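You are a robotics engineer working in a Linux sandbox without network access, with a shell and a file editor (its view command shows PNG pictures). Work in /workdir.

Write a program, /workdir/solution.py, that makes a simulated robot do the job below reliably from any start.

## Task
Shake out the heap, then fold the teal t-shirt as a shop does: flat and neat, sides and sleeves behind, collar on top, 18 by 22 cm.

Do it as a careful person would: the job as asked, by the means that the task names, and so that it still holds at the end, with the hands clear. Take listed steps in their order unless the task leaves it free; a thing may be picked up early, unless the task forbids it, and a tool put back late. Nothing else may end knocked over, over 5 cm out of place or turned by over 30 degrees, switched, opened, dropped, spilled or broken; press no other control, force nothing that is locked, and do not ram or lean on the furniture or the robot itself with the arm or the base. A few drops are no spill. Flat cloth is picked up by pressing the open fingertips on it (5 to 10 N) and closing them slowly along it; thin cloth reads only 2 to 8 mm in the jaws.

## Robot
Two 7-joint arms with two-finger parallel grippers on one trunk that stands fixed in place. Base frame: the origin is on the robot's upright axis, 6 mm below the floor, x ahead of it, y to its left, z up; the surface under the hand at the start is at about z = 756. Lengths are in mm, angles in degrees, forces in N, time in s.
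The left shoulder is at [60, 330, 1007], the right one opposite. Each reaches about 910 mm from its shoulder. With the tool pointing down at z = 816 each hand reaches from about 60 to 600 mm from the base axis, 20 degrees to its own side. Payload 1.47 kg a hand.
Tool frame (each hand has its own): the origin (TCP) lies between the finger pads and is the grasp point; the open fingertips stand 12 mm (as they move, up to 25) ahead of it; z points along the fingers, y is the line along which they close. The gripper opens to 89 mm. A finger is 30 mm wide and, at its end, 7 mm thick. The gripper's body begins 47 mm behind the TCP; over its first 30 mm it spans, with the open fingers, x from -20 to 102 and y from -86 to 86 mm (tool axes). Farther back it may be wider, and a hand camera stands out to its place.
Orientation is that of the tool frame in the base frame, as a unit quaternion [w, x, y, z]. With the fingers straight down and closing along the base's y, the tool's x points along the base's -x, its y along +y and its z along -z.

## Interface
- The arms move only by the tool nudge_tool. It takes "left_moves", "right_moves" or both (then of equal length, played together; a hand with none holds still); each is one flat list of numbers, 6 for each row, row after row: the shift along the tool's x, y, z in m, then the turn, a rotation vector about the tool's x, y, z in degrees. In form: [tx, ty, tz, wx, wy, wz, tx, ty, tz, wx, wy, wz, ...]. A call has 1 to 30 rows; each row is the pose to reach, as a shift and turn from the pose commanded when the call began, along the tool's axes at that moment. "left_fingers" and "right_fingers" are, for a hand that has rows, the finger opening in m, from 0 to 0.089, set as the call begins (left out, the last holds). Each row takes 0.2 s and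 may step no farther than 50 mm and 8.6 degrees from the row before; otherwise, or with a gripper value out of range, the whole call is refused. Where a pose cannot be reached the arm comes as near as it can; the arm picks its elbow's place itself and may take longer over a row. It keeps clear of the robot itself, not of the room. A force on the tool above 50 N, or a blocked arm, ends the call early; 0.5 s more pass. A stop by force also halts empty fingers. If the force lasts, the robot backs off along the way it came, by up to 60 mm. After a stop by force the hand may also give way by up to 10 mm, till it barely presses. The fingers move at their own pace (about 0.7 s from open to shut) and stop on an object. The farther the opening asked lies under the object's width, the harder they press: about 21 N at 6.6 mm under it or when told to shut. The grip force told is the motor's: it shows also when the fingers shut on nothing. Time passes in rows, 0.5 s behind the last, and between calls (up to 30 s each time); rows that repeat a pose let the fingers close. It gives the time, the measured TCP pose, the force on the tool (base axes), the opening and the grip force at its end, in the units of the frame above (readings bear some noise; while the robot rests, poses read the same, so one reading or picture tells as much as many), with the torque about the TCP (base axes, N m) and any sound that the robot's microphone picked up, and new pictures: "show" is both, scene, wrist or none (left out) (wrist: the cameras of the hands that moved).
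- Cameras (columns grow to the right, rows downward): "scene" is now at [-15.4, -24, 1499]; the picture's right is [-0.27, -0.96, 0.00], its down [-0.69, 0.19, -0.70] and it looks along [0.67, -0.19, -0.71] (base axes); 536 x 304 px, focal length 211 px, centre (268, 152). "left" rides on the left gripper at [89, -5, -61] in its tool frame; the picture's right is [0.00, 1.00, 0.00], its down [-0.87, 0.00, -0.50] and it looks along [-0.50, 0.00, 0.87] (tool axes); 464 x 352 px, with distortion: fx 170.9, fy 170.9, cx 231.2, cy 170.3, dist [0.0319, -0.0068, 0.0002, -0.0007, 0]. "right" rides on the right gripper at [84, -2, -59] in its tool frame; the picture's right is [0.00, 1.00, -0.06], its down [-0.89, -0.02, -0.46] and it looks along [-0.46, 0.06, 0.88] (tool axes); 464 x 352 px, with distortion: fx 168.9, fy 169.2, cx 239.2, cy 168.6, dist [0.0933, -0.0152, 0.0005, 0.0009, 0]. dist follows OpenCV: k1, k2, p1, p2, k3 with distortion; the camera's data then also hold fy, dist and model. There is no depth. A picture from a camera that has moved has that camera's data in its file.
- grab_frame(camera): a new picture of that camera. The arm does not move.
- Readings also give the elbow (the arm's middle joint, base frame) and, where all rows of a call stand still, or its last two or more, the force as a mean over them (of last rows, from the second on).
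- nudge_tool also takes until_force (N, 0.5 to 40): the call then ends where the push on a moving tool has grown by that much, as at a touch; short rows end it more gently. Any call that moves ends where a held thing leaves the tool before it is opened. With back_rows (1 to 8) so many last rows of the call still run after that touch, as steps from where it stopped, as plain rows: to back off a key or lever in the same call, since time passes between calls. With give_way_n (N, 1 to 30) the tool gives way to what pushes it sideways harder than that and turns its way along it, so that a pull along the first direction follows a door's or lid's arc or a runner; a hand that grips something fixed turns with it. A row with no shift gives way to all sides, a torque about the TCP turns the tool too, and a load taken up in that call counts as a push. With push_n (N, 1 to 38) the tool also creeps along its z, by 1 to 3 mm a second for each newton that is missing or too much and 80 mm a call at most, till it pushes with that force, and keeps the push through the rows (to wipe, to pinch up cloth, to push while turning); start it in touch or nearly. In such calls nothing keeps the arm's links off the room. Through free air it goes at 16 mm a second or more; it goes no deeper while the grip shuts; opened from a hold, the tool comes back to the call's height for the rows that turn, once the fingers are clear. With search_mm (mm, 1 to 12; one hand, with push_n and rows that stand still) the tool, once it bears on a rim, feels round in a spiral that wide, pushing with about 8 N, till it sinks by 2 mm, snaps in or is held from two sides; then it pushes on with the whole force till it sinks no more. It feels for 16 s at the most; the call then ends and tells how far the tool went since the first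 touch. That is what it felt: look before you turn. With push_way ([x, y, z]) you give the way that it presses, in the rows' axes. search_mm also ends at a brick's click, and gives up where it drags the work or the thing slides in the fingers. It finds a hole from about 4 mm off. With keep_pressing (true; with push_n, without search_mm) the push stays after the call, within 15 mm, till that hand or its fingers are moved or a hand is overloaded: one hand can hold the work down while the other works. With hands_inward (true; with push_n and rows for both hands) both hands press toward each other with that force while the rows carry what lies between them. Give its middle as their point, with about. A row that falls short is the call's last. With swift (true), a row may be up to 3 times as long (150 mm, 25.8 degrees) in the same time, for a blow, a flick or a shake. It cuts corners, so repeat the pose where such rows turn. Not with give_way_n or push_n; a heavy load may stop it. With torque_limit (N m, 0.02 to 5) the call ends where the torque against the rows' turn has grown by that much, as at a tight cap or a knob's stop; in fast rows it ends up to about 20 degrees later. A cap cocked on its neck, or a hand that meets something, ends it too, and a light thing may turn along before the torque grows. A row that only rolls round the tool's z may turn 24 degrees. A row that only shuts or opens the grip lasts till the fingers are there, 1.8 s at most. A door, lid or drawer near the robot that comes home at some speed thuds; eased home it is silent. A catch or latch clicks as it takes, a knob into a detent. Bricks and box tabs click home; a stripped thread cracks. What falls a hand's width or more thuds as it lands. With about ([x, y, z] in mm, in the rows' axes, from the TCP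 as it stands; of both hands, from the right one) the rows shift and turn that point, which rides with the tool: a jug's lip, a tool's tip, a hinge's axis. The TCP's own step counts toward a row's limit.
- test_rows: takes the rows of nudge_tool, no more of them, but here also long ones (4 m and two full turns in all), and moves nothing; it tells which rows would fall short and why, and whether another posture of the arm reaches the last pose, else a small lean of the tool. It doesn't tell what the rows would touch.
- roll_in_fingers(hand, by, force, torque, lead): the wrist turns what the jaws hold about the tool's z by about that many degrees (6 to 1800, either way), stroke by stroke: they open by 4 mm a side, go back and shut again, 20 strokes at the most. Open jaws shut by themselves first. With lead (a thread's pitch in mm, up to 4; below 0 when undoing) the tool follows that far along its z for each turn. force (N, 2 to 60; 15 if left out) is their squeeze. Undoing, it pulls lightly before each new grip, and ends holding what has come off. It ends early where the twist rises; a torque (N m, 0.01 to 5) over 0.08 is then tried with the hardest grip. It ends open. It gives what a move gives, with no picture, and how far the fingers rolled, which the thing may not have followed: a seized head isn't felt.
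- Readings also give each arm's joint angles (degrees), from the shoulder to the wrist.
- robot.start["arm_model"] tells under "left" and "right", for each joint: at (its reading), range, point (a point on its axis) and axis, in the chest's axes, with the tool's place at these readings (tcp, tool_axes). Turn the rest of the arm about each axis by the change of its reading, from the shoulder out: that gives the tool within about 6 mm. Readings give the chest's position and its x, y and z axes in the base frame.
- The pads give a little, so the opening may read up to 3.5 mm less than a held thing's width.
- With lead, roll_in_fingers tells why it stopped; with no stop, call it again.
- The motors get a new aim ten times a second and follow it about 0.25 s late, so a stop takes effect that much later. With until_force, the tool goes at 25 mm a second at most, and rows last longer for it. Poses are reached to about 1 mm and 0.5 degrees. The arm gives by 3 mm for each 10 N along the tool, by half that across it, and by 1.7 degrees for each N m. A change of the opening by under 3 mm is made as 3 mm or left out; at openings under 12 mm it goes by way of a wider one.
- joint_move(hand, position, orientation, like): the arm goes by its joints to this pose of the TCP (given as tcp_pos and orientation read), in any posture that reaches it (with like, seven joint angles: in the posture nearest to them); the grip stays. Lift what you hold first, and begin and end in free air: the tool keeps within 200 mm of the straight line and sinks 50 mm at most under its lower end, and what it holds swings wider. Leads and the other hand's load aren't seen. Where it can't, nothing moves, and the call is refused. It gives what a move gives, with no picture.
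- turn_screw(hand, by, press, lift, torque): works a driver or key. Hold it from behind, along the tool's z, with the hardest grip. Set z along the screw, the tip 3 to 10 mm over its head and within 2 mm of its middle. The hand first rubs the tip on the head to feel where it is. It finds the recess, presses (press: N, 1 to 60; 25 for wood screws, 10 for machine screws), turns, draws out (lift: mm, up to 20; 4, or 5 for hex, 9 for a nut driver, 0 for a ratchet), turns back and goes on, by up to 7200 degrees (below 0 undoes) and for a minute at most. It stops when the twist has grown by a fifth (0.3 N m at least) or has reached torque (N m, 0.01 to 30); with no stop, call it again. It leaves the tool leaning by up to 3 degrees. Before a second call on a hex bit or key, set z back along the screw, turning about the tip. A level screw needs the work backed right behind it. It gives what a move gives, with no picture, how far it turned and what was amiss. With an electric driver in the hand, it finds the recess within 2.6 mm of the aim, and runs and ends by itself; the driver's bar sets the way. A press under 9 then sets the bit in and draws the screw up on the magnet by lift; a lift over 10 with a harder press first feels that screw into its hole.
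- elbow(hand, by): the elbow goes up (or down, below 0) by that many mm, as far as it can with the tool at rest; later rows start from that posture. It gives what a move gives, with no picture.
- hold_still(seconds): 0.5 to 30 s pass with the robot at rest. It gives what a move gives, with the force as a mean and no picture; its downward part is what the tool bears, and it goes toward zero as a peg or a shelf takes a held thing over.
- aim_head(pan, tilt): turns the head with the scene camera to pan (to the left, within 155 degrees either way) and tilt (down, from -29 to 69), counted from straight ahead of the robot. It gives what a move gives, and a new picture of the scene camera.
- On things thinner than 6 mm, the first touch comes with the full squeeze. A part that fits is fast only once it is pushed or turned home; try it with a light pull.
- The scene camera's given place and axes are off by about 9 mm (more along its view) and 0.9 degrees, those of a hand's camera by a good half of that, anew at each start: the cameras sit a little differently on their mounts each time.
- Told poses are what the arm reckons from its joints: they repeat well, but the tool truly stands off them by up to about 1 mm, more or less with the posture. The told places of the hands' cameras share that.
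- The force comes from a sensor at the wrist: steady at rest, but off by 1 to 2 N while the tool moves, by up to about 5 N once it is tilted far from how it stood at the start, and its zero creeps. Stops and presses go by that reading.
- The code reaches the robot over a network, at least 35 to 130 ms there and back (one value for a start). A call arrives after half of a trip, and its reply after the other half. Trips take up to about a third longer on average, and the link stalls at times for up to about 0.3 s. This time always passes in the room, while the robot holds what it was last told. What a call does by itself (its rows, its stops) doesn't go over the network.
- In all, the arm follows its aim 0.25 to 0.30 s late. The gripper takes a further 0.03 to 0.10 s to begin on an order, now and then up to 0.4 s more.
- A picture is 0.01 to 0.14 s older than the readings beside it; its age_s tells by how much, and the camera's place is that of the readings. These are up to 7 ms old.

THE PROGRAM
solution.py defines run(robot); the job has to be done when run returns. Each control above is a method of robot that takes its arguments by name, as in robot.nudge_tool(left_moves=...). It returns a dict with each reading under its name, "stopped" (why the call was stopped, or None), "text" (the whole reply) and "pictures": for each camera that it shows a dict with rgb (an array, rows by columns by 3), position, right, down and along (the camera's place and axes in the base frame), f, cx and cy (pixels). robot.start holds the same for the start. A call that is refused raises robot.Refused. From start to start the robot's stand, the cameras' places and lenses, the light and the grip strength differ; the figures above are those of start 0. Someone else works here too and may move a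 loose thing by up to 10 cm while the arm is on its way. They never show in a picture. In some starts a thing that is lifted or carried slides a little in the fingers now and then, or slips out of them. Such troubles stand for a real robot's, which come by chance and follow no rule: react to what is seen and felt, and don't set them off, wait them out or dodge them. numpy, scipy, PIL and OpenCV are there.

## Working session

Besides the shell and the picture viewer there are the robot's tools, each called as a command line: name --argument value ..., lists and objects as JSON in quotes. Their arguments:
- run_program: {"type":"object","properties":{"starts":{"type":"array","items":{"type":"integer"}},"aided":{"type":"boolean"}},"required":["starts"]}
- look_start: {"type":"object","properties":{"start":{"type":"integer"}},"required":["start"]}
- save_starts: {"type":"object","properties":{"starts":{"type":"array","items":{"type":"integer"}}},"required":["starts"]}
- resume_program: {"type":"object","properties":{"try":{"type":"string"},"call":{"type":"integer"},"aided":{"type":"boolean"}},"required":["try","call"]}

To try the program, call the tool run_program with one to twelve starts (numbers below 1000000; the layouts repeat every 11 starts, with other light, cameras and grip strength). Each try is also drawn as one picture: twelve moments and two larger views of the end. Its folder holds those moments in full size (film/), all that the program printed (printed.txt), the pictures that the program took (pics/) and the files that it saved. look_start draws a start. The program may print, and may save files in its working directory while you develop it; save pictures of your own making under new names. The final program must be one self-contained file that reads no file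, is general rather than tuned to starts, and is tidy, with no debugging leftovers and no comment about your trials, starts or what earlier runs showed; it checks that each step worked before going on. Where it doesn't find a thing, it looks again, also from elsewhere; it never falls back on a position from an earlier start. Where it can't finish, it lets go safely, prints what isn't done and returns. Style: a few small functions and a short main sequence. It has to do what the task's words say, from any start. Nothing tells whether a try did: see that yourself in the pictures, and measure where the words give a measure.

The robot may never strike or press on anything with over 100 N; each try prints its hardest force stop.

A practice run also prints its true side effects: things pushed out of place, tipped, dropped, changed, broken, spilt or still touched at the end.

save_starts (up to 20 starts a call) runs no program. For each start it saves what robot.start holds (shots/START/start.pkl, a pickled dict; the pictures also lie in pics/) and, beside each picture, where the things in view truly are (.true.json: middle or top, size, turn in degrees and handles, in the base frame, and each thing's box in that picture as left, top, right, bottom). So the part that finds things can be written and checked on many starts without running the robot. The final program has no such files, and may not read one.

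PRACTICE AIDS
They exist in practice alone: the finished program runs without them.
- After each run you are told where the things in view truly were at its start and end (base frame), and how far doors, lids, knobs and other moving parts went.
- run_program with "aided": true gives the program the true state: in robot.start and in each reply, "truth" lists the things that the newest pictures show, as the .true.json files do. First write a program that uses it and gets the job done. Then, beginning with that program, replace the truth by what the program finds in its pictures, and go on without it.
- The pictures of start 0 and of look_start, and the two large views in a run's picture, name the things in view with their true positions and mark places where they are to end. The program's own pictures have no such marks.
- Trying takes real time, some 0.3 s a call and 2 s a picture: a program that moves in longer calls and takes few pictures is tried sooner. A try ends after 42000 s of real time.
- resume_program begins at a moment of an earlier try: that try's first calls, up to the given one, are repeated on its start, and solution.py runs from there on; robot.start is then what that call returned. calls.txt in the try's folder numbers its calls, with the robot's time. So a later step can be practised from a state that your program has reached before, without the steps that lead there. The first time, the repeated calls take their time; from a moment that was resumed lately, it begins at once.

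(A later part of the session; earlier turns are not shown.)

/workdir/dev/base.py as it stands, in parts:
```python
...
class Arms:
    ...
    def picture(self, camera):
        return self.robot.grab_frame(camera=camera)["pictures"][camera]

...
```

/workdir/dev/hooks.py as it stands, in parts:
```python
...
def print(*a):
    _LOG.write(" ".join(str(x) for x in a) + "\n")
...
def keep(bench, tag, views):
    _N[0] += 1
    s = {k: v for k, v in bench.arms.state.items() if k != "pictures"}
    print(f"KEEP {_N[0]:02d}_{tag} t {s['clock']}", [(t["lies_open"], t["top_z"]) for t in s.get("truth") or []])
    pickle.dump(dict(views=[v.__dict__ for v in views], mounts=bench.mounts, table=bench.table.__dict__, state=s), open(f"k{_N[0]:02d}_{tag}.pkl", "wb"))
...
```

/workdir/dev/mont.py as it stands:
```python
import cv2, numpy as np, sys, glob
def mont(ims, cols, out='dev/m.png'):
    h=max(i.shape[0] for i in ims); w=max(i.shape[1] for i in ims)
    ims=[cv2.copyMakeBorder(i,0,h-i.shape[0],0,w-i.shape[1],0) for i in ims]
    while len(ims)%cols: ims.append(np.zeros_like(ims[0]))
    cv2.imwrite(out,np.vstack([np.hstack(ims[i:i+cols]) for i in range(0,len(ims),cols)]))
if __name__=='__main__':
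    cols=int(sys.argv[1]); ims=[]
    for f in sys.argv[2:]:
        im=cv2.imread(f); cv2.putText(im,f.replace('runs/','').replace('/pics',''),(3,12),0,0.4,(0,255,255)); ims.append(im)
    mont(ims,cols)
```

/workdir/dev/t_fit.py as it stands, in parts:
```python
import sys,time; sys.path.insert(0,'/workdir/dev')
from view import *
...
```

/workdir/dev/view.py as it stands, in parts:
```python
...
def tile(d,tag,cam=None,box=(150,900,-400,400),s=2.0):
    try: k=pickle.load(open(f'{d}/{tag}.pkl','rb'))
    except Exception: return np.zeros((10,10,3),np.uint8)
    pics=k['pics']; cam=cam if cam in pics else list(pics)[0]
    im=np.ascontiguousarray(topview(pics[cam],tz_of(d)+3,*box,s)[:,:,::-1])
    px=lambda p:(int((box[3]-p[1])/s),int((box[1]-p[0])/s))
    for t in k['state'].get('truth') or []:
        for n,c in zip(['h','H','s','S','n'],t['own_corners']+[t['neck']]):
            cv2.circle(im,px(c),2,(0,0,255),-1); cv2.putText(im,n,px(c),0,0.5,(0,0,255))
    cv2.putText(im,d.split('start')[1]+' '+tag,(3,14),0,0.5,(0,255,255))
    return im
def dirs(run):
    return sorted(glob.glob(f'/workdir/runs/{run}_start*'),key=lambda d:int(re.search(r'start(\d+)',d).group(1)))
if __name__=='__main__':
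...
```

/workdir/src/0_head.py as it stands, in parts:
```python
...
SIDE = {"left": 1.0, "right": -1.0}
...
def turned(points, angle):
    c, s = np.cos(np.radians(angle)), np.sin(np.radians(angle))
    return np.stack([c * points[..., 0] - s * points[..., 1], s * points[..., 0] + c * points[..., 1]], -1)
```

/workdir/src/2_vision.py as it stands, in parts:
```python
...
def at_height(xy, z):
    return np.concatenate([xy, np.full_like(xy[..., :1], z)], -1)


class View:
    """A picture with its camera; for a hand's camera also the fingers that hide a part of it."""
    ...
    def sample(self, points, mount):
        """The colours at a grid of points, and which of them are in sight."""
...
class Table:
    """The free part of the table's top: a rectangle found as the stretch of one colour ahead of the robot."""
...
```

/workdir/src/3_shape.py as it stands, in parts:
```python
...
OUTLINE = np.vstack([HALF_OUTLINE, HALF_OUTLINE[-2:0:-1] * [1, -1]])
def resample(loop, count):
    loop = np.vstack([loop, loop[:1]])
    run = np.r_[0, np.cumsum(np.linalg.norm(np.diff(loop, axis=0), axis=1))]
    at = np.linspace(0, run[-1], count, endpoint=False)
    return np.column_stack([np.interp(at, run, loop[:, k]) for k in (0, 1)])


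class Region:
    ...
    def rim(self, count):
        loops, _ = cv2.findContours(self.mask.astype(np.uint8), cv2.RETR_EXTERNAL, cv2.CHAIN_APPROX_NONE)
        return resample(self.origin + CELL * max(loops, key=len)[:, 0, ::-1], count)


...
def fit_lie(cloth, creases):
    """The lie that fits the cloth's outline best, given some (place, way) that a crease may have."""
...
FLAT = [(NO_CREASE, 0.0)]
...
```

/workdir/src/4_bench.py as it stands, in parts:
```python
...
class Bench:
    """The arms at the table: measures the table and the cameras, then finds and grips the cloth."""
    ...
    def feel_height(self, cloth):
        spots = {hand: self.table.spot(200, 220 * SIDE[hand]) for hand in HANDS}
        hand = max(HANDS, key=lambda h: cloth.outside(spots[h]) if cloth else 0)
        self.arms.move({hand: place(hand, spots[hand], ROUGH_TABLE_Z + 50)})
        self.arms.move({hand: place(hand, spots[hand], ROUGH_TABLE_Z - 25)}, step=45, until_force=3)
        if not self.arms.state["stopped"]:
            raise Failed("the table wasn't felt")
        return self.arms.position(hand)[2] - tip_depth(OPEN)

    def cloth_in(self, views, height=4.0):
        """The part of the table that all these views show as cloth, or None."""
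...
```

```bash
cd /workdir && sed -i 's/for t in s.get("truth") or \[\]\])/for t in s.get("truth") or [] if "lies_open" in t])/' dev/hooks.py && grep -n lies_open dev/hooks.py && cat > dev/v.py <<'EOF'
"""usage: v.py COLS [-s scale] [-b x0,x1,y0,y1] [-raw] [-i viewindex] pkl-globs...  -> dev/m.png (top views, far = up)"""
import sys, pickle, glob, re, numpy as np, cv2
sys.path.insert(0,'/workdir/dev')
from mont import mont
exec(''.join(l for f in sorted(glob.glob('/workdir/src/*.py')) for l in open(f) if not l.rstrip().endswith('# DEV')))
def load(f):
    k=pickle.load(open(f,'rb')); b=Bench.__new__(Bench); b.mounts=k['mounts']; b.table=Table.__new__(Table); b.table.__dict__.update(k['table'])
    b.views=[View(**v) for v in k['views']]; b.state=k['state']; b.truth=([t for t in k['state'].get('truth') or [] if 'lies_open' in t] or [None])[0]
    return b
def top(b,box,s,idx=None,h=4):
    X,Y=np.meshgrid(np.arange(box[1],box[0],-s),np.arange(box[3],box[2],-s),indexing='ij'); P=at_height(np.stack([X,Y],-1),b.table.z+h)
    acc=0; w=1e-9
    for v in (b.views if idx is None else [b.views[idx]]):
        rgb,seen=v.sample(P,b.mounts[v.hand]); d=np.linalg.norm(P-v.picture['position'],axis=-1); ww=seen*(300/d)**30
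        acc=acc+rgb*ww[...,None]; w=w+ww[...,None]*1.0
    return np.ascontiguousarray(np.clip(acc/w,0,255).astype(np.uint8)[:,:,::-1])
def pxf(box,s): return lambda p:(int(round((box[3]-p[1])/s)),int(round((box[1]-p[0])/s)))
def label(f): return re.sub(r'.*runs/(\d+)_start','\\1 s',f).replace('.pkl','').replace('/',' ')
def tile(f,box=(180,800,-380,380),s=2.0,idx=None,raw=False):
    b=load(f)
    if raw: im=np.ascontiguousarray(b.views[idx or 0].picture['rgb'][:,:,::-1])
    else:
        im=top(b,box,s,idx); px=pxf(box,s)
        if b.truth:
            for n,c in zip('hHsSn',b.truth['own_corners']+[b.truth['neck']]):
                cv2.circle(im,px(c),2,(0,0,255),-1); cv2.putText(im,n,px(c),0,0.5,(0,0,255))
    cv2.putText(im,label(f),(3,14),0,0.5,(0,255,255))
    return im
def files(pats):
    key=lambda f:[int(x) for x in re.findall(r'\d+',f)]
    return [f for p in pats for f in sorted(glob.glob(p if p.startswith('/') else '/workdir/runs/'+p),key=key)]
if __name__=='__main__':
    a=sys.argv[1:]; cols=int(a.pop(0)); kw={}
    while a[0].startswith('-'):
        o=a.pop(0)
        if o=='-s': kw['s']=float(a.pop(0))
        if o=='-b': kw['box']=[float(x) for x in a.pop(0).split(',')]
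        if o=='-i': kw['idx']=int(a.pop(0))
        if o=='-raw': kw['raw']=True
    mont([tile(f,**kw) for f in files(a)],cols,'/workdir/dev/m.png')
EOF
cut -c1-200 runs/006_start5/log.txt | sed 's/ F \[[^]]*\]//g'; python3 dev/v.py 5 -s 2.2 '006_start5/k*.pkl'
```

```text
13:    print(f"KEEP {_N[0]:02d}_{tag} t {s['clock']}", [(t["lies_open"], t["top_z"]) for t in s.get("truth") or [] if "lies_open" in t])
cal 498 1.635 0.076 [[2.8, 1.2, -4.2, 0.5, -0.2, 0.1], [5.0, 0.3, -4.6, 0.2, 0.4, -0.3]]
cal 438 0.092 0.056 [[2.9, 1.2, -4.0, 0.5, -0.2, 0.1], [5.1, 0.7, -4.6, 0.2, 0.4, -0.3]]
VARIANT 5 {'shoulder': (130, 178), 'shoulder_way': (0.85, 0.53), 'shoulder_width': 40, 'across': False, 'hem_inset': (12, -12), 'sleeve_inset': (-3, -17), 'top_inset': (-12, -12), 'fold_width': 55, 't
KEEP 01_survey t 12.1 [(0.2, 861.0)]
fit 157.8 274.7 size 0.900 axis 15 crease 1000 0 | 72.3 158.0 size 0.900 axis 149 crease -6 -90 |
KEEP 02_close t 15.2 [(0.2, 861.0)]
over      t 17.7 r 41 | l [380, 411, 1090, 14, 0, 0] w 88.8 | r [558, -98, 771, 96, 0, 0] w 60.0
pinched   t 20.3 r 96 | l [380, 411, 1090, 14, 0, 0] w 88.8 | r [560, -97, 774, 96, 0, 0] w 4.0
laid      t 27.7 r 210 | l [380, 410, 1090, 14, 0, 0] w 88.8 | r [503, -281, 799, 60, 0, 0] w 4.0
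KEEP 03_laid t 27.7 [(0.4, 797.0)]
KEEP 04_close t 29.4 [(0.4, 797.0)]
over      t 31.2 r 256 | l [592, 125, 771, 49, 0, 0] w 60.0 | r [502, -282, 799, 60, 0, 0] w 4.0
pinched   t 34.4 r 309 | l [593, 125, 772, 49, 0, 0] w 3.1 | r [502, -282, 799, 60, 0, 0] w 4.0
taut 475  t 39.6 r 381 | l [512, 256, 1136, 64, 0, 0] w 3.1 | r [537, -218, 1137, 76, 0, 0] w 4.0
KEEP 05_survey t 47.5 [(0.61, 794.0)]
fit 58.5 92.1 size 0.900 axis 189 crease 1000 0 | 4.4 23.3 size 0.978 axis 327 crease 47 -143 |
over      t 50.0 r 484 | l [555, 52, 773, -91, 0, 0] w 40.4 | r [382, -411, 1088, -14, 0, 0] w 88.8
pinched   t 51.2 r 504 | l [555, 53, 774, -91, 0, 0] w 3.6 | r [381, -411, 1088, -14, 0, 0] w 88.8
over      t 53.1 r 533 | l [553, 54, 776, -91, 0, 0] w 3.6 | r [367, -238, 776, 25, 0, 0] w 39.6
pinched   t 55.0 r 564 | l [553, 54, 776, -91, 0, 0] w 3.6 | r [367, -238, 776, 26, 0, 0] w 4.3
taut 368  t 58.9 r 628 | l [515, 202, 1151, -55, 0, 0] w 3.1 | r [535, -165, 1152, 61, 0, 0] w 4.3
KEEP 06_hanging t 58.9 [(0.23, 1146.0)]
print share 0.0 0.88140625
KEEP 07_survey t 65.5 [(0.92, 777.0)]
fit 7.4 34.5 size 0.967 axis 3 crease 1000 0 | 4.9 21.2 size 0.974 axis 3 crease 177 -100 |
over      t 68.5 r 702 | l [620, 208, 773, -55, 0, 0] w 39.6 | r [379, -410, 1090, -14, 0, 0] w 88.8
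pinched   t 70.0 r 728 | l [620, 207, 774, -55, 0, -1] w 3.6 | r [379, -410, 1090, -14, 0, 0] w 88.8
over      t 71.8 r 754 | l [620, 209, 775, -55, 0, 0] w 3.6 | r [638, -137, 776, 61, 0, 0] w 39.6
pinched   t 73.8 r 788 | l [620, 210, 775, -55, 0, 0] w 3.6 | r [638, -136, 776, 61, 0, 0] w 4.8
taut 360  t 77.9 r 852 | l [516, 199, 1152, -55, 0, 0] w 3.6 | r [535, -161, 1151, 61, 0, 0] w 4.8
KEEP 08_hanging t 77.9 [(0.23, 1152.0)]
print share 0.0 0.89
KEEP 09_survey t 86.0 [(0.93, 780.0)]
fit 7.3 33.5 size 0.973 axis 4 crease 1000 0 | 4.8 24.7 size 0.978 axis 4 crease 180 -99 |
over      t 89.0 r 956 | l [630, 202, 773, -55, 0, 0] w 40.0 | r [381, -410, 1089, -14, 0, 0] w 88.8
pinched   t 90.6 r 973 | l [630, 201, 774, -55, 0, 0] w 3.6 | r [380, -410, 1089, -14, 0, 0] w 88.8
over      t 93.1 r 1015 | l [631, 205, 775, -55, 0, 0] w 3.6 | r [653, -144, 776, 61, 0, 0] w 39.6
pinched   t 94.7 r 1041 | l [631, 204, 776, -55, 0, 0] w 3.6 | r [654, -143, 776, 61, 0, 0] w 6.5
taut 361  t 98.4 r 1081 | l [515, 200, 1152, -55, 0, 0] w 3.6 | r [534, -161, 1152, 61, 0, 0] w 6.0
KEEP 10_hanging t 98.4 [(0.23, 1149.0)]
print share 0.0 0.89703125
KEEP 11_survey t 104.5 [(0.87, 780.0)]
fit 12.4 37.6 size 0.944 axis 4 crease 1000 0 | 8.7 34.4 size 0.963 axis 3 crease 175 7 |
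over      t 106.7 r 1135 | l [309, 160, 774, -42, 0, 0] w 40.4 | r [382, -410, 1090, -14, 0, 0] w 88.8
pinched   t 107.8 r 1146 | l [311, 159, 774, -42, 0, 0] w 3.1 | r [381, -410, 1090, -14, 0, 0] w 88.8
over      t 109.6 r 1161 | l [309, 159, 776, -42, 0, 0] w 3.1 | r [325, -120, 774, 48, 0, 0] w 40.4
pinched   t 115.2 r 1238 | l [309, 158, 776, -42, 0, 0] w 3.1 | r [326, -120, 774, 48, 0, 0] w 2.9
taut 304  t 119.4 r 1287 | l [518, 172, 1223, -42, 0, -1] w 3.1 | r [533, -132, 1222, 48, 2, 1] w 2.9
KEEP 12_hanging t 119.4 [(0.15, 1213.0)]
print share 0.0 0.99859375
KEEP 13_survey t 126.2 [(0.84, 772.0)]
fit 7.3 24.2 size 0.919 axis 178 crease 1000 0 | 5.9 20.7 size 0.931 axis 178 crease 200 -31 |
over      t 129.5 r 1369 | l [706, 174, 774, 43, 0, 0] w 39.6 | r [379, -410, 1092, -14, 0, 0] w 88.3
pinched   t 131.5 r 1396 | l [707, 174, 775, 43, 0, 0] w 4.3 | r [379, -410, 1091, -14, 0, 0] w 88.3
over      t 133.5 r 1424 | l [705, 174, 776, 43, 0, 0] w 4.0 | r [696, -94, 774, -47, 0, 0] w 40.4
pinched   t 135.5 r 1464 | l [705, 173, 776, 43, 0, 0] w 4.0 | r [698, -93, 775, -46, 0, 0] w 3.6
taut 283  t 140.1 r 1544 | l [518, 161, 1222, 48, 0, 0] w 4.0 | r [533, -122, 1222, -42, 2, 1] w 3.6
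KEEP 14_hanging t 140.1 [(0.13, 1218.0)]
print share 0.0 1.0
Not done: the shirt could not be spread flat
KEEP 15_survey t 147.8 [(0.83, 781.0)]
```

View /workdir/dev/m.png

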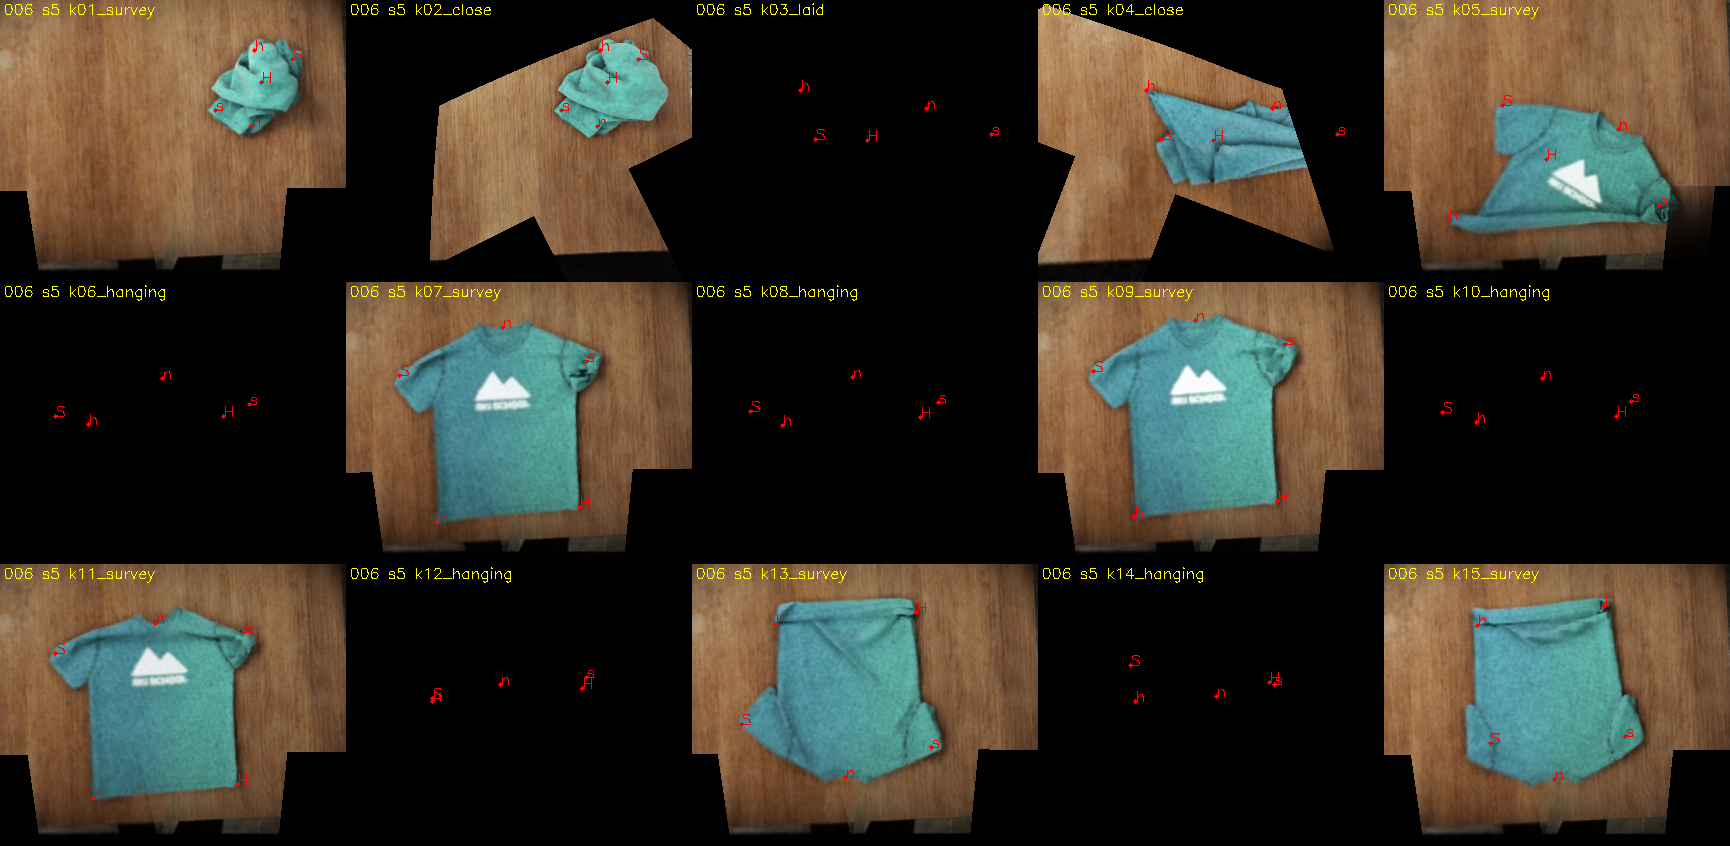

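```bash
cd /workdir && sed -i 's/ww=seen\*(300\/d)\*\*30/ww=seen*(1000\/d)**12/' dev/v.py && python3 dev/v.py 3 -raw '006_start[5689]/k*hanging.pkl' && for s in 6 8 9; do echo == $s; grep -vE "^(over|cal|KEEP .*close)" runs/006_start$s/log.txt | sed 's/ F \[[^]]*\]//g' | awk '/^pinched/{print "  p",$3,$14,$NF;next}/^laid|^taut/{print $1,$2,$3,$4;next}{print}' | cut -c1-170; done
```

```text
== 6
VARIANT 6 {'shoulder': (156, 137), 'shoulder_way': (0.9, 0.45), 'shoulder_width': 40, 'across': True, 'hem_inset': (20, -10), 'sleeve_inset': (-12, -20), 'top_inset': (-8
KEEP 01_survey t 11.8 [(0.2, 861.0)]
fit 158.0 275.0 size 0.900 axis 15 crease 1000 0 | 73.2 184.1 size 0.900 axis 286 crease -6 90 |
  p 19.6 w 3.9
laid t 26.2 r
KEEP 03_laid t 26.2 [(0.39, 792.0)]
  p 31.7 w 3.9
taut 476 t 36.1
KEEP 05_survey t 42.6 [(0.64, 795.0)]
fit 51.4 89.4 size 0.900 axis 190 crease 1000 0 | 4.6 28.3 size 0.984 axis 329 crease 58 -144 |
  p 47.2 w 88.8
  p 50.3 w 3.3
taut 291 t 54.1
KEEP 06_hanging t 54.1 [(0.17, 1181.0)]
print share 0.098125 1.0
KEEP 07_survey t 60.0 [(0.81, 791.0)]
fit 18.2 48.0 size 0.912 axis 185 crease 1000 0 | 9.4 42.0 size 0.949 axis 186 crease 155 -2 |
  p 67.9 w 88.8
laid t 76.9 r
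KEEP 09_laid t 76.9 [(0.34, 791.0)]
  p 85.7 w 6.3
taut 445 t 90.4
laid t 99.0 r
KEEP 11_laid t 99.0 [(0.32, 806.0)]
  p 104.1 w 6.0
taut 498 t 109.2
KEEP 13_survey t 116.5 [(0.4, 783.0)]
fit 97.9 157.4 size 0.900 axis 326 crease 1000 0 | 13.5 37.5 size 0.900 axis 315 crease -6 -132 |
  p 123.5 w 88.5
laid t 132.5 r
KEEP 15_laid t 132.5 [(0.37, 800.0)]
  p 138.2 w 4.8
taut 534 t 143.0
KEEP 17_survey t 150.0 [(0.63, 772.0)]
fit 50.1 148.8 size 0.900 axis 323 crease 1000 0 | 3.0 22.1 size 0.996 axis 317 crease 45 -135 |
  p 157.0 w 88.8
laid t 166.0 r
KEEP 19_laid t 166.0 [(0.35, 796.0)]
  p 175.3 w 6.3
taut 529 t 179.3
KEEP 21_survey t 186.7 [(0.54, 770.0)]
fit 66.6 153.4 size 0.900 axis 323 crease 1000 0 | 4.1 24.7 size 0.963 axis 318 crease 24 -137 |
Not done: the shirt could not be spread flat
KEEP 22_survey t 191.2 [(0.54, 770.0)]
== 8
VARIANT 8 {'shoulder': (130, 178), 'shoulder_way': (0.85, 0.53), 'shoulder_width': 40, 'across': True, 'hem_inset': (20, -10), 'sleeve_inset': (-12, -20), 'top_inset': (-
KEEP 01_survey t 12.6 [(0.2, 870.0)]
fit 158.8 275.4 size 0.900 axis 10 crease 1000 0 | 72.6 158.3 size 0.900 axis 142 crease -6 -90 |
  p 23.8 w 4.5
laid t 31.0 r
KEEP 03_laid t 31.0 [(0.38, 803.0)]
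  p 40.5 w 4.5
taut 472 t 45.6
KEEP 05_survey t 55.5 [(0.69, 791.0)]
fit 54.1 110.2 size 0.900 axis 47 crease 1000 0 | 3.7 21.0 size 1.000 axis 315 crease 63 -138 |
  p 65.1 w 88.9
  p 73.2 w 4.5
taut 380 t 77.9
KEEP 06_hanging t 77.9 [(0.24, 1155.0)]
print share 0.094375 0.98921875
KEEP 07_survey t 84.7 [(0.74, 786.0)]
fit 30.0 66.5 size 0.900 axis 174 crease 1000 0 | 5.1 28.6 size 0.972 axis 175 crease 109 -0 |
  p 88.9 w 88.9
  p 96.5 w 2.8
taut 301 t 101.3
KEEP 08_hanging t 101.3 [(0.16, 1222.0)]
print share 0.0 0.99765625
KEEP 09_survey t 112.1 [(0.9, 787.0)]
fit 12.8 52.8 size 0.973 axis 177 crease 1000 0 | 7.9 42.1 size 0.976 axis 175 crease 190 -88 |
  p 117.0 w 88.9
  p 121.4 w 3.5
taut 372 t 125.4
KEEP 10_hanging t 125.4 [(0.2, 1155.0)]
print share 0.09953125 0.96890625
KEEP 11_survey t 135.1 [(0.96, 779.0)]
fit 4.1 19.3 size 0.986 axis 177 crease 1000 0 | 3.5 23.2 size 0.990 axis 177 crease 193 100 |
side 1 [(array([ 668.98722939, -175.30295818]), array([-0.05562626, -0.99845166])), (array([ 397.49394515, -229.49848191]), array([-0.05562626, -0.99845166]))] [array([66
  p 144.4 w 88.9
  p 152.0 w 4.5
folded    t 154.1 r 1628 | l [398, 7, 794, -3, 0, -30] w 3.5 | r [669, -91, 792, -3, 1, -30] w 4.5
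== 9
VARIANT 9 {'shoulder': (156, 137), 'shoulder_way': (0.9, 0.45), 'shoulder_width': 40, 'across': False, 'hem_inset': (12, -12), 'sleeve_inset': (-3, -17), 'top_inset': (-1
KEEP 01_survey t 11.7 [(0.2, 861.0)]
fit 157.2 274.2 size 0.900 axis 6 crease 1000 0 | 71.5 157.1 size 0.900 axis 142 crease -5 -90 |
  p 19.1 w 4.0
laid t 26.1 r
KEEP 03_laid t 26.1 [(0.35, 799.0)]
  p 32.3 w 4.0
taut 460 t 36.6
KEEP 05_survey t 42.9 [(0.72, 767.0)]
fit 50.1 78.3 size 0.900 axis 178 crease 1000 0 | 4.5 26.6 size 1.005 axis 317 crease 70 -139 |
  p 47.3 w 88.9
  p 50.2 w 3.5
taut 294 t 54.0
KEEP 06_hanging t 54.0 [(0.18, 1184.0)]
print share 0.1178125 1.0
KEEP 07_survey t 61.7 [(0.79, 787.0)]
fit 20.7 52.2 size 0.904 axis 172 crease 1000 0 | 6.9 24.9 size 0.956 axis 173 crease 141 -0 |
  p 70.6 w 88.4
  p 78.9 w 3.3
taut 298 t 83.7
KEEP 08_hanging t 83.7 [(0.14, 1213.0)]
print share 0.0 1.0
KEEP 09_survey t 91.6 [(0.91, 775.0)]
fit 11.5 57.1 size 0.970 axis 177 crease 1000 0 | 6.4 20.3 size 0.975 axis 175 crease 173 -93 |
  p 97.0 w 88.9
  p 104.9 w 4.0
taut 285 t 108.5
KEEP 10_hanging t 108.5 [(0.18, 1172.0)]
print share 0.1225 0.99015625
KEEP 11_survey t 115.1 [(0.9, 780.0)]
fit 11.3 53.0 size 0.966 axis 177 crease 1000 0 | 6.7 28.5 size 0.974 axis 174 crease 188 -86 |
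  p 119.6 w 88.9
  p 124.3 w 3.5
taut 283 t 128.8
KEEP 12_hanging t 128.8 [(0.19, 1176.0)]
print share 0.10890625 0.9990625
KEEP 13_survey t 136.3 [(0.9, 779.0)]
fit 10.8 49.1 size 0.965 axis 178 crease 1000 0 | 7.0 34.6 size 0.968 axis 176 crease 187 -90 |
  p 141.1 w 88.9
  p 144.8 w 3.5
taut 278 t 148.6
KEEP 14_hanging t 148.6 [(0.18, 1175.0)]
print share 0.11125 1.0
Not done: the shirt could not be spread flat
KEEP 15_survey t 156.8 [(0.89, 780.0)]
```

View /workdir/dev/m.png

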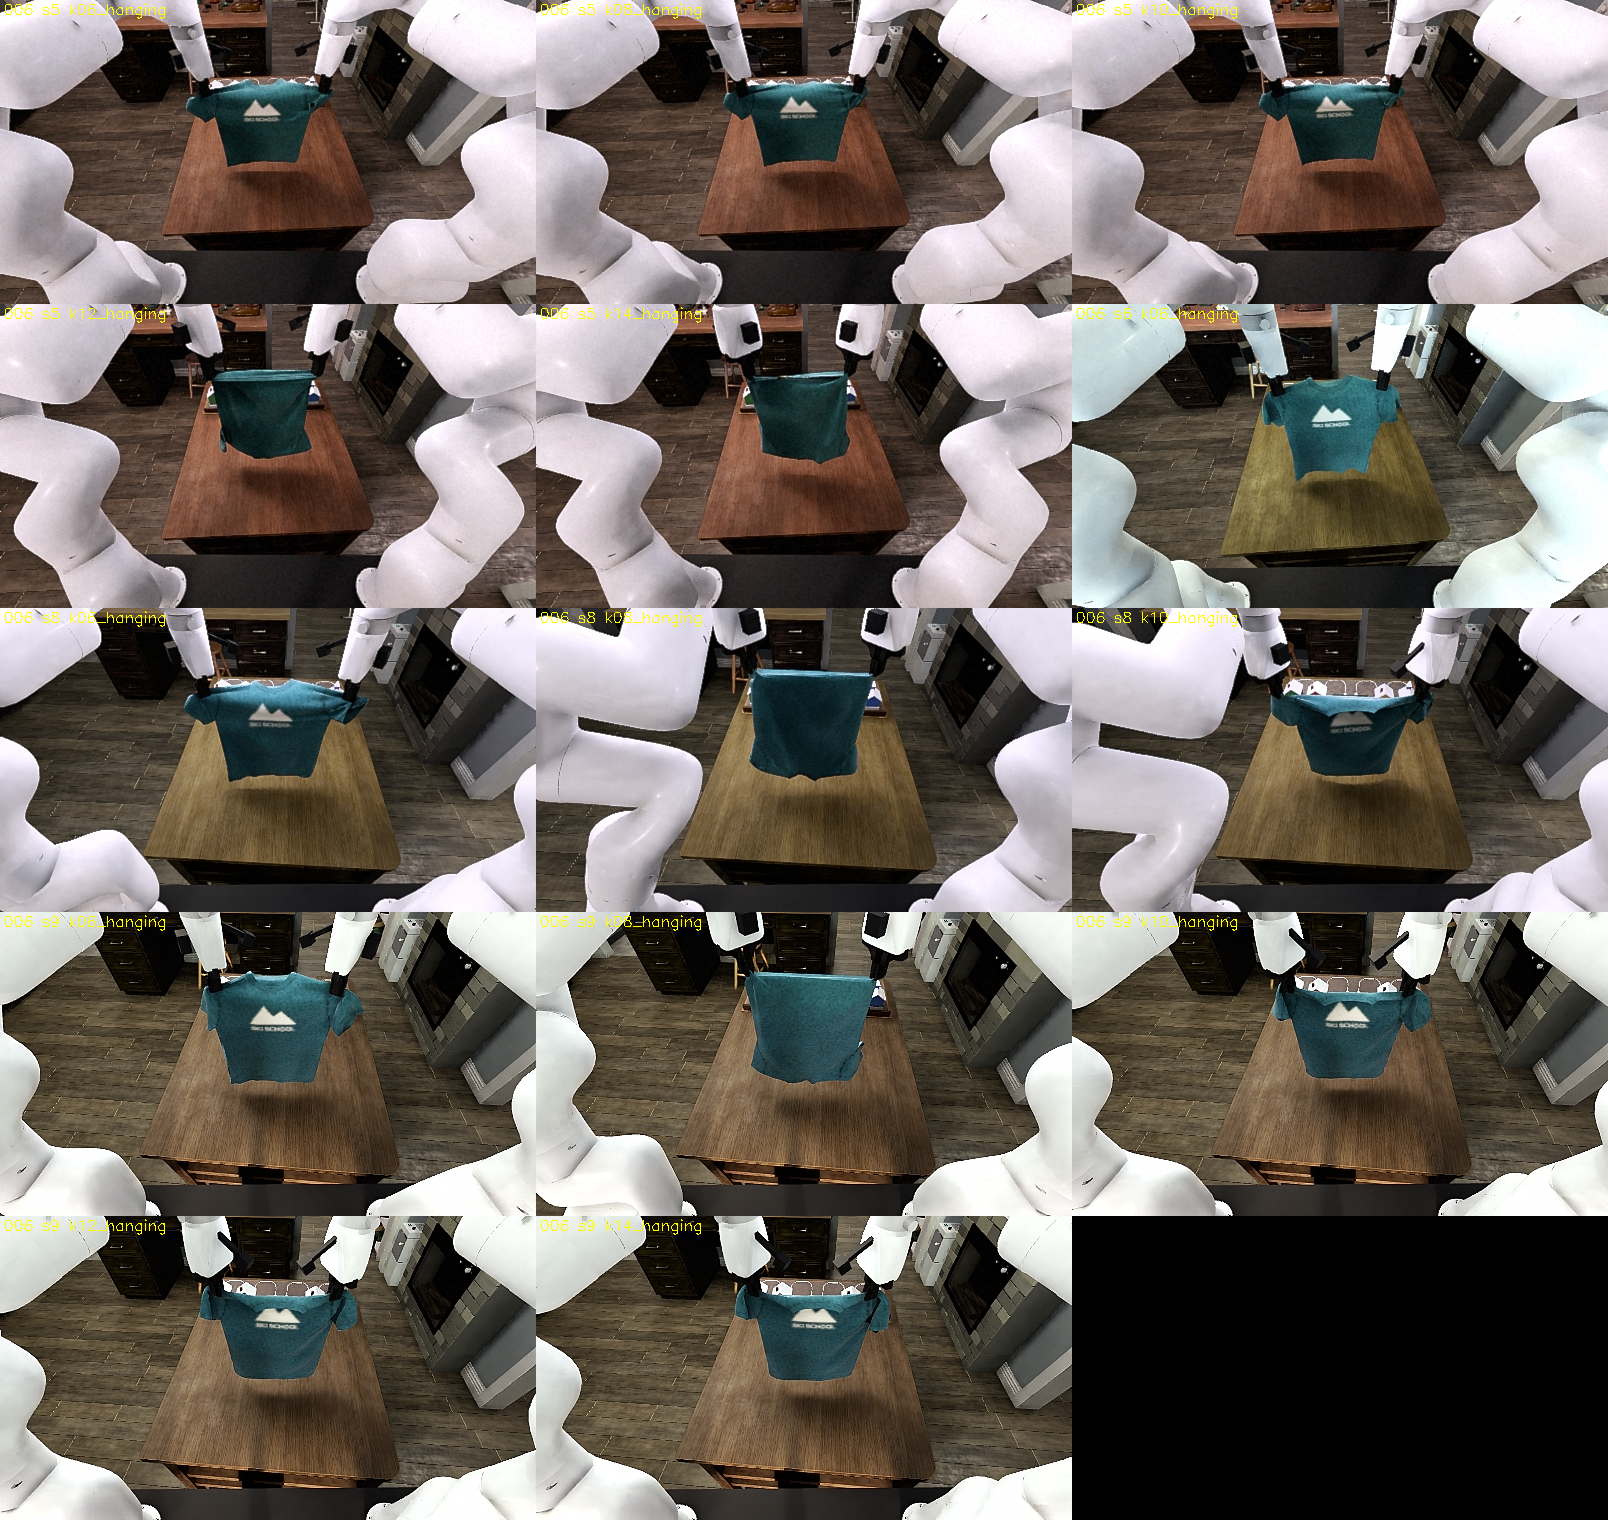

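```bash
cd /workdir && python3 dev/v.py 5 -s 2.0 -b 180,780,-330,330 '006_start6/k0[57]_survey.pkl' '006_start6/k[12][37]_survey.pkl' '006_start6/k21*' '006_start8/k0[579]_survey.pkl' '006_start8/k11*' '006_start9/k0[579]_survey.pkl' '006_start9/k1[135]_survey.pkl'
```

```text
(no output)
```

View /workdir/dev/m.png

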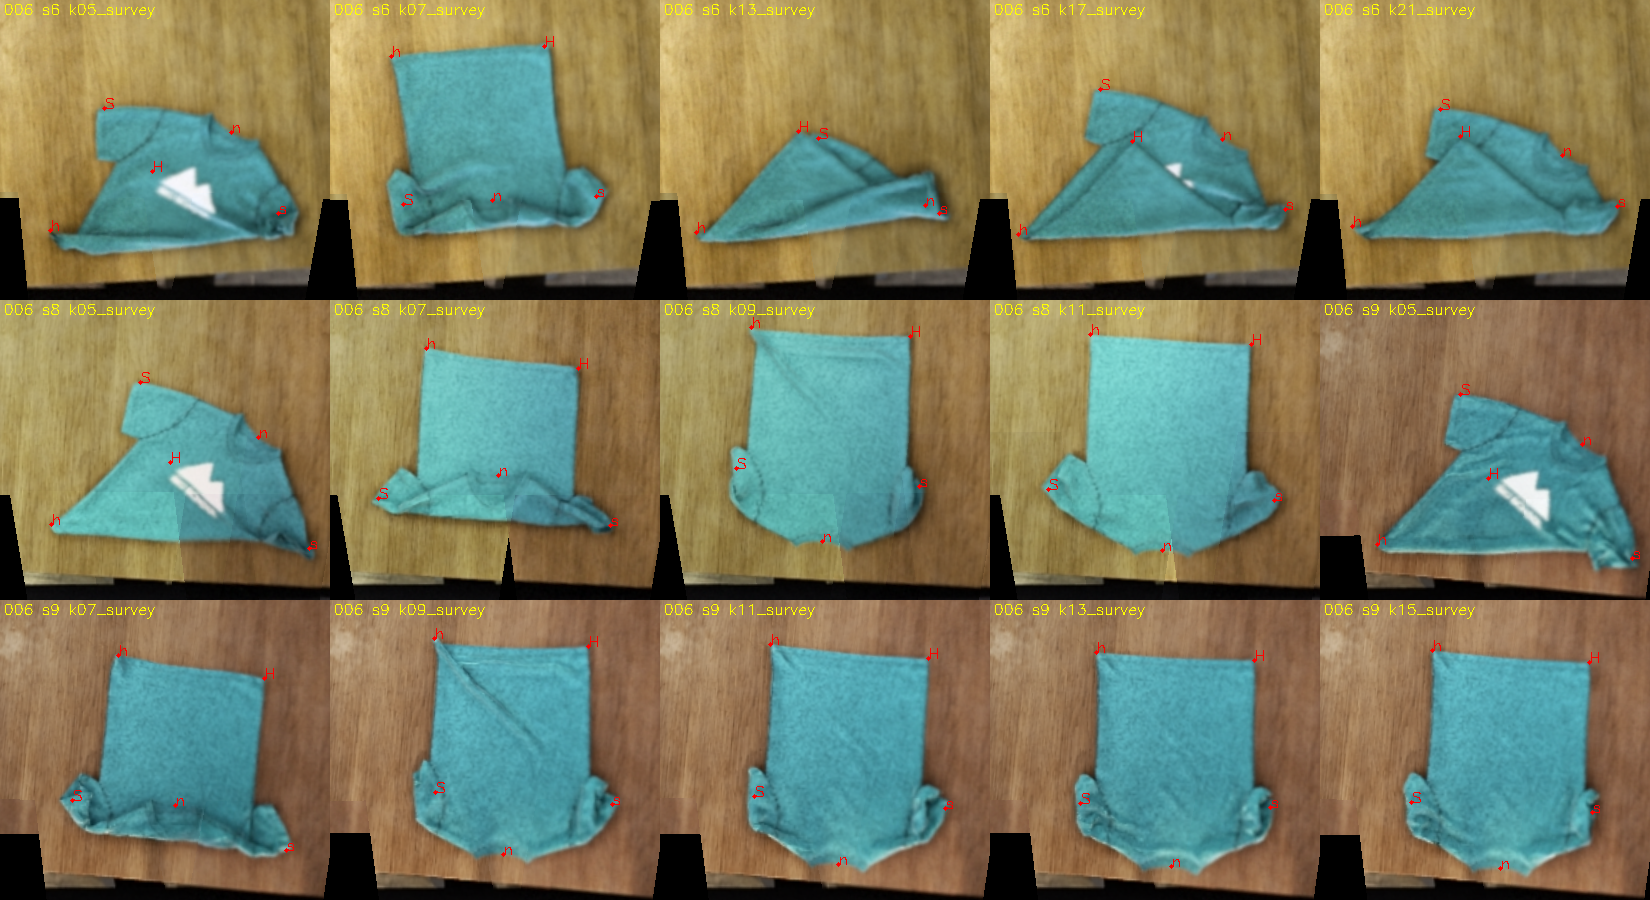

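View /workdir/runs/006_start8/film.png

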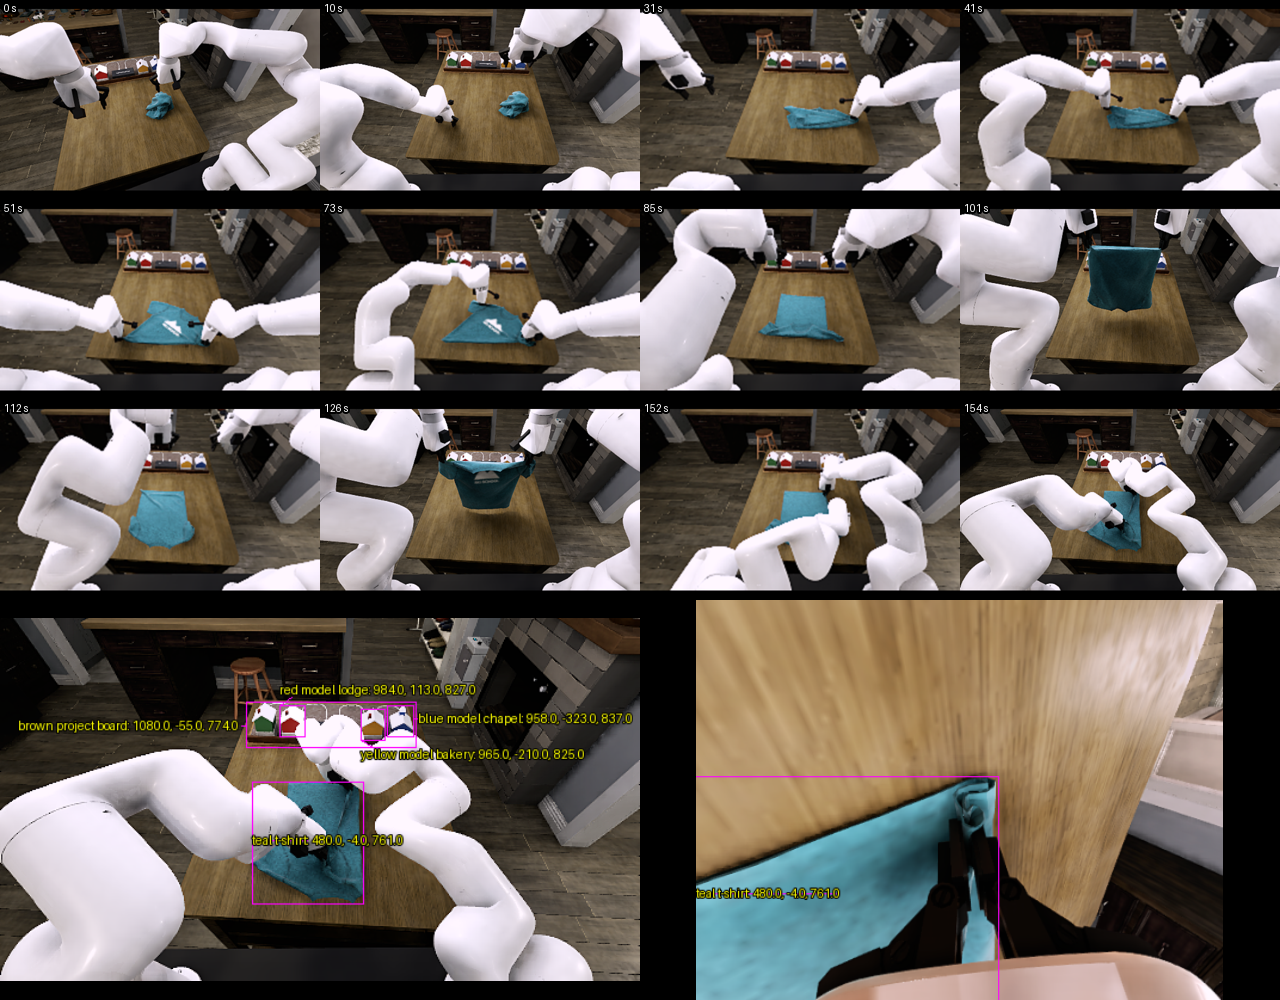

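```bash
cd /workdir
cat > dev/t_tpl.py <<'EOF'
import sys; sys.path.insert(0,'/workdir/dev')
from v import *
ims=[]
for f in files(sys.argv[1:]):
    b=load(f); cloth=b.cloth_in(b.views); lie=fit_lie(cloth,FLAT)
    A,C=np.meshgrid(np.arange(260,-260,-0.8),np.arange(280,-280,-0.8),indexing='ij')
    P=lie.middle+turned(np.stack([A,C],-1),lie.axis)
    acc=0;w=1e-9
    for v in b.views:
        rgb,seen=v.sample(at_height(P,b.table.z+4),b.mounts[v.hand]); d=np.linalg.norm(at_height(P,b.table.z)-v.picture['position'],axis=-1); ww=seen*(1000/d)**12
        acc=acc+rgb*ww[...,None]; w=w+ww[...,None]
    im=np.ascontiguousarray(np.clip(acc/w,0,255).astype(np.uint8)[:,:,::-1])
    px=lambda p:(int((280-p[1])/0.8),int((260-p[0])/0.8))
    for p in resample(OUTLINE,300): cv2.circle(im,px(p),0,(255,255,255),-1)
    for p in turned(cloth.rim(300)-lie.middle,-lie.axis): cv2.circle(im,px(p),0,(0,255,255),-1)
    if b.truth:
        T=turned(np.array(b.truth['own_corners']+[b.truth['neck']])[:,:2]-lie.middle,-lie.axis); print(T.round().tolist(),lie.size)
        for p in T: cv2.circle(im,px(p),2,(0,0,255),-1)
    ims.append(im)
mont(ims,2,'/workdir/dev/m.png')
EOF
python3 dev/t_tpl.py 006_start5/k07* 006_start8/k11*
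```

```text
[[-221.0, 162.0], [-207.0, -152.0], [113.0, -187.0], [105.0, 226.0], [199.0, -8.0]] 0.967134770090053
[[-222.0, -163.0], [-220.0, 158.0], [88.0, 223.0], [92.0, -230.0], [200.0, 3.0]] 0.985612472800875
```

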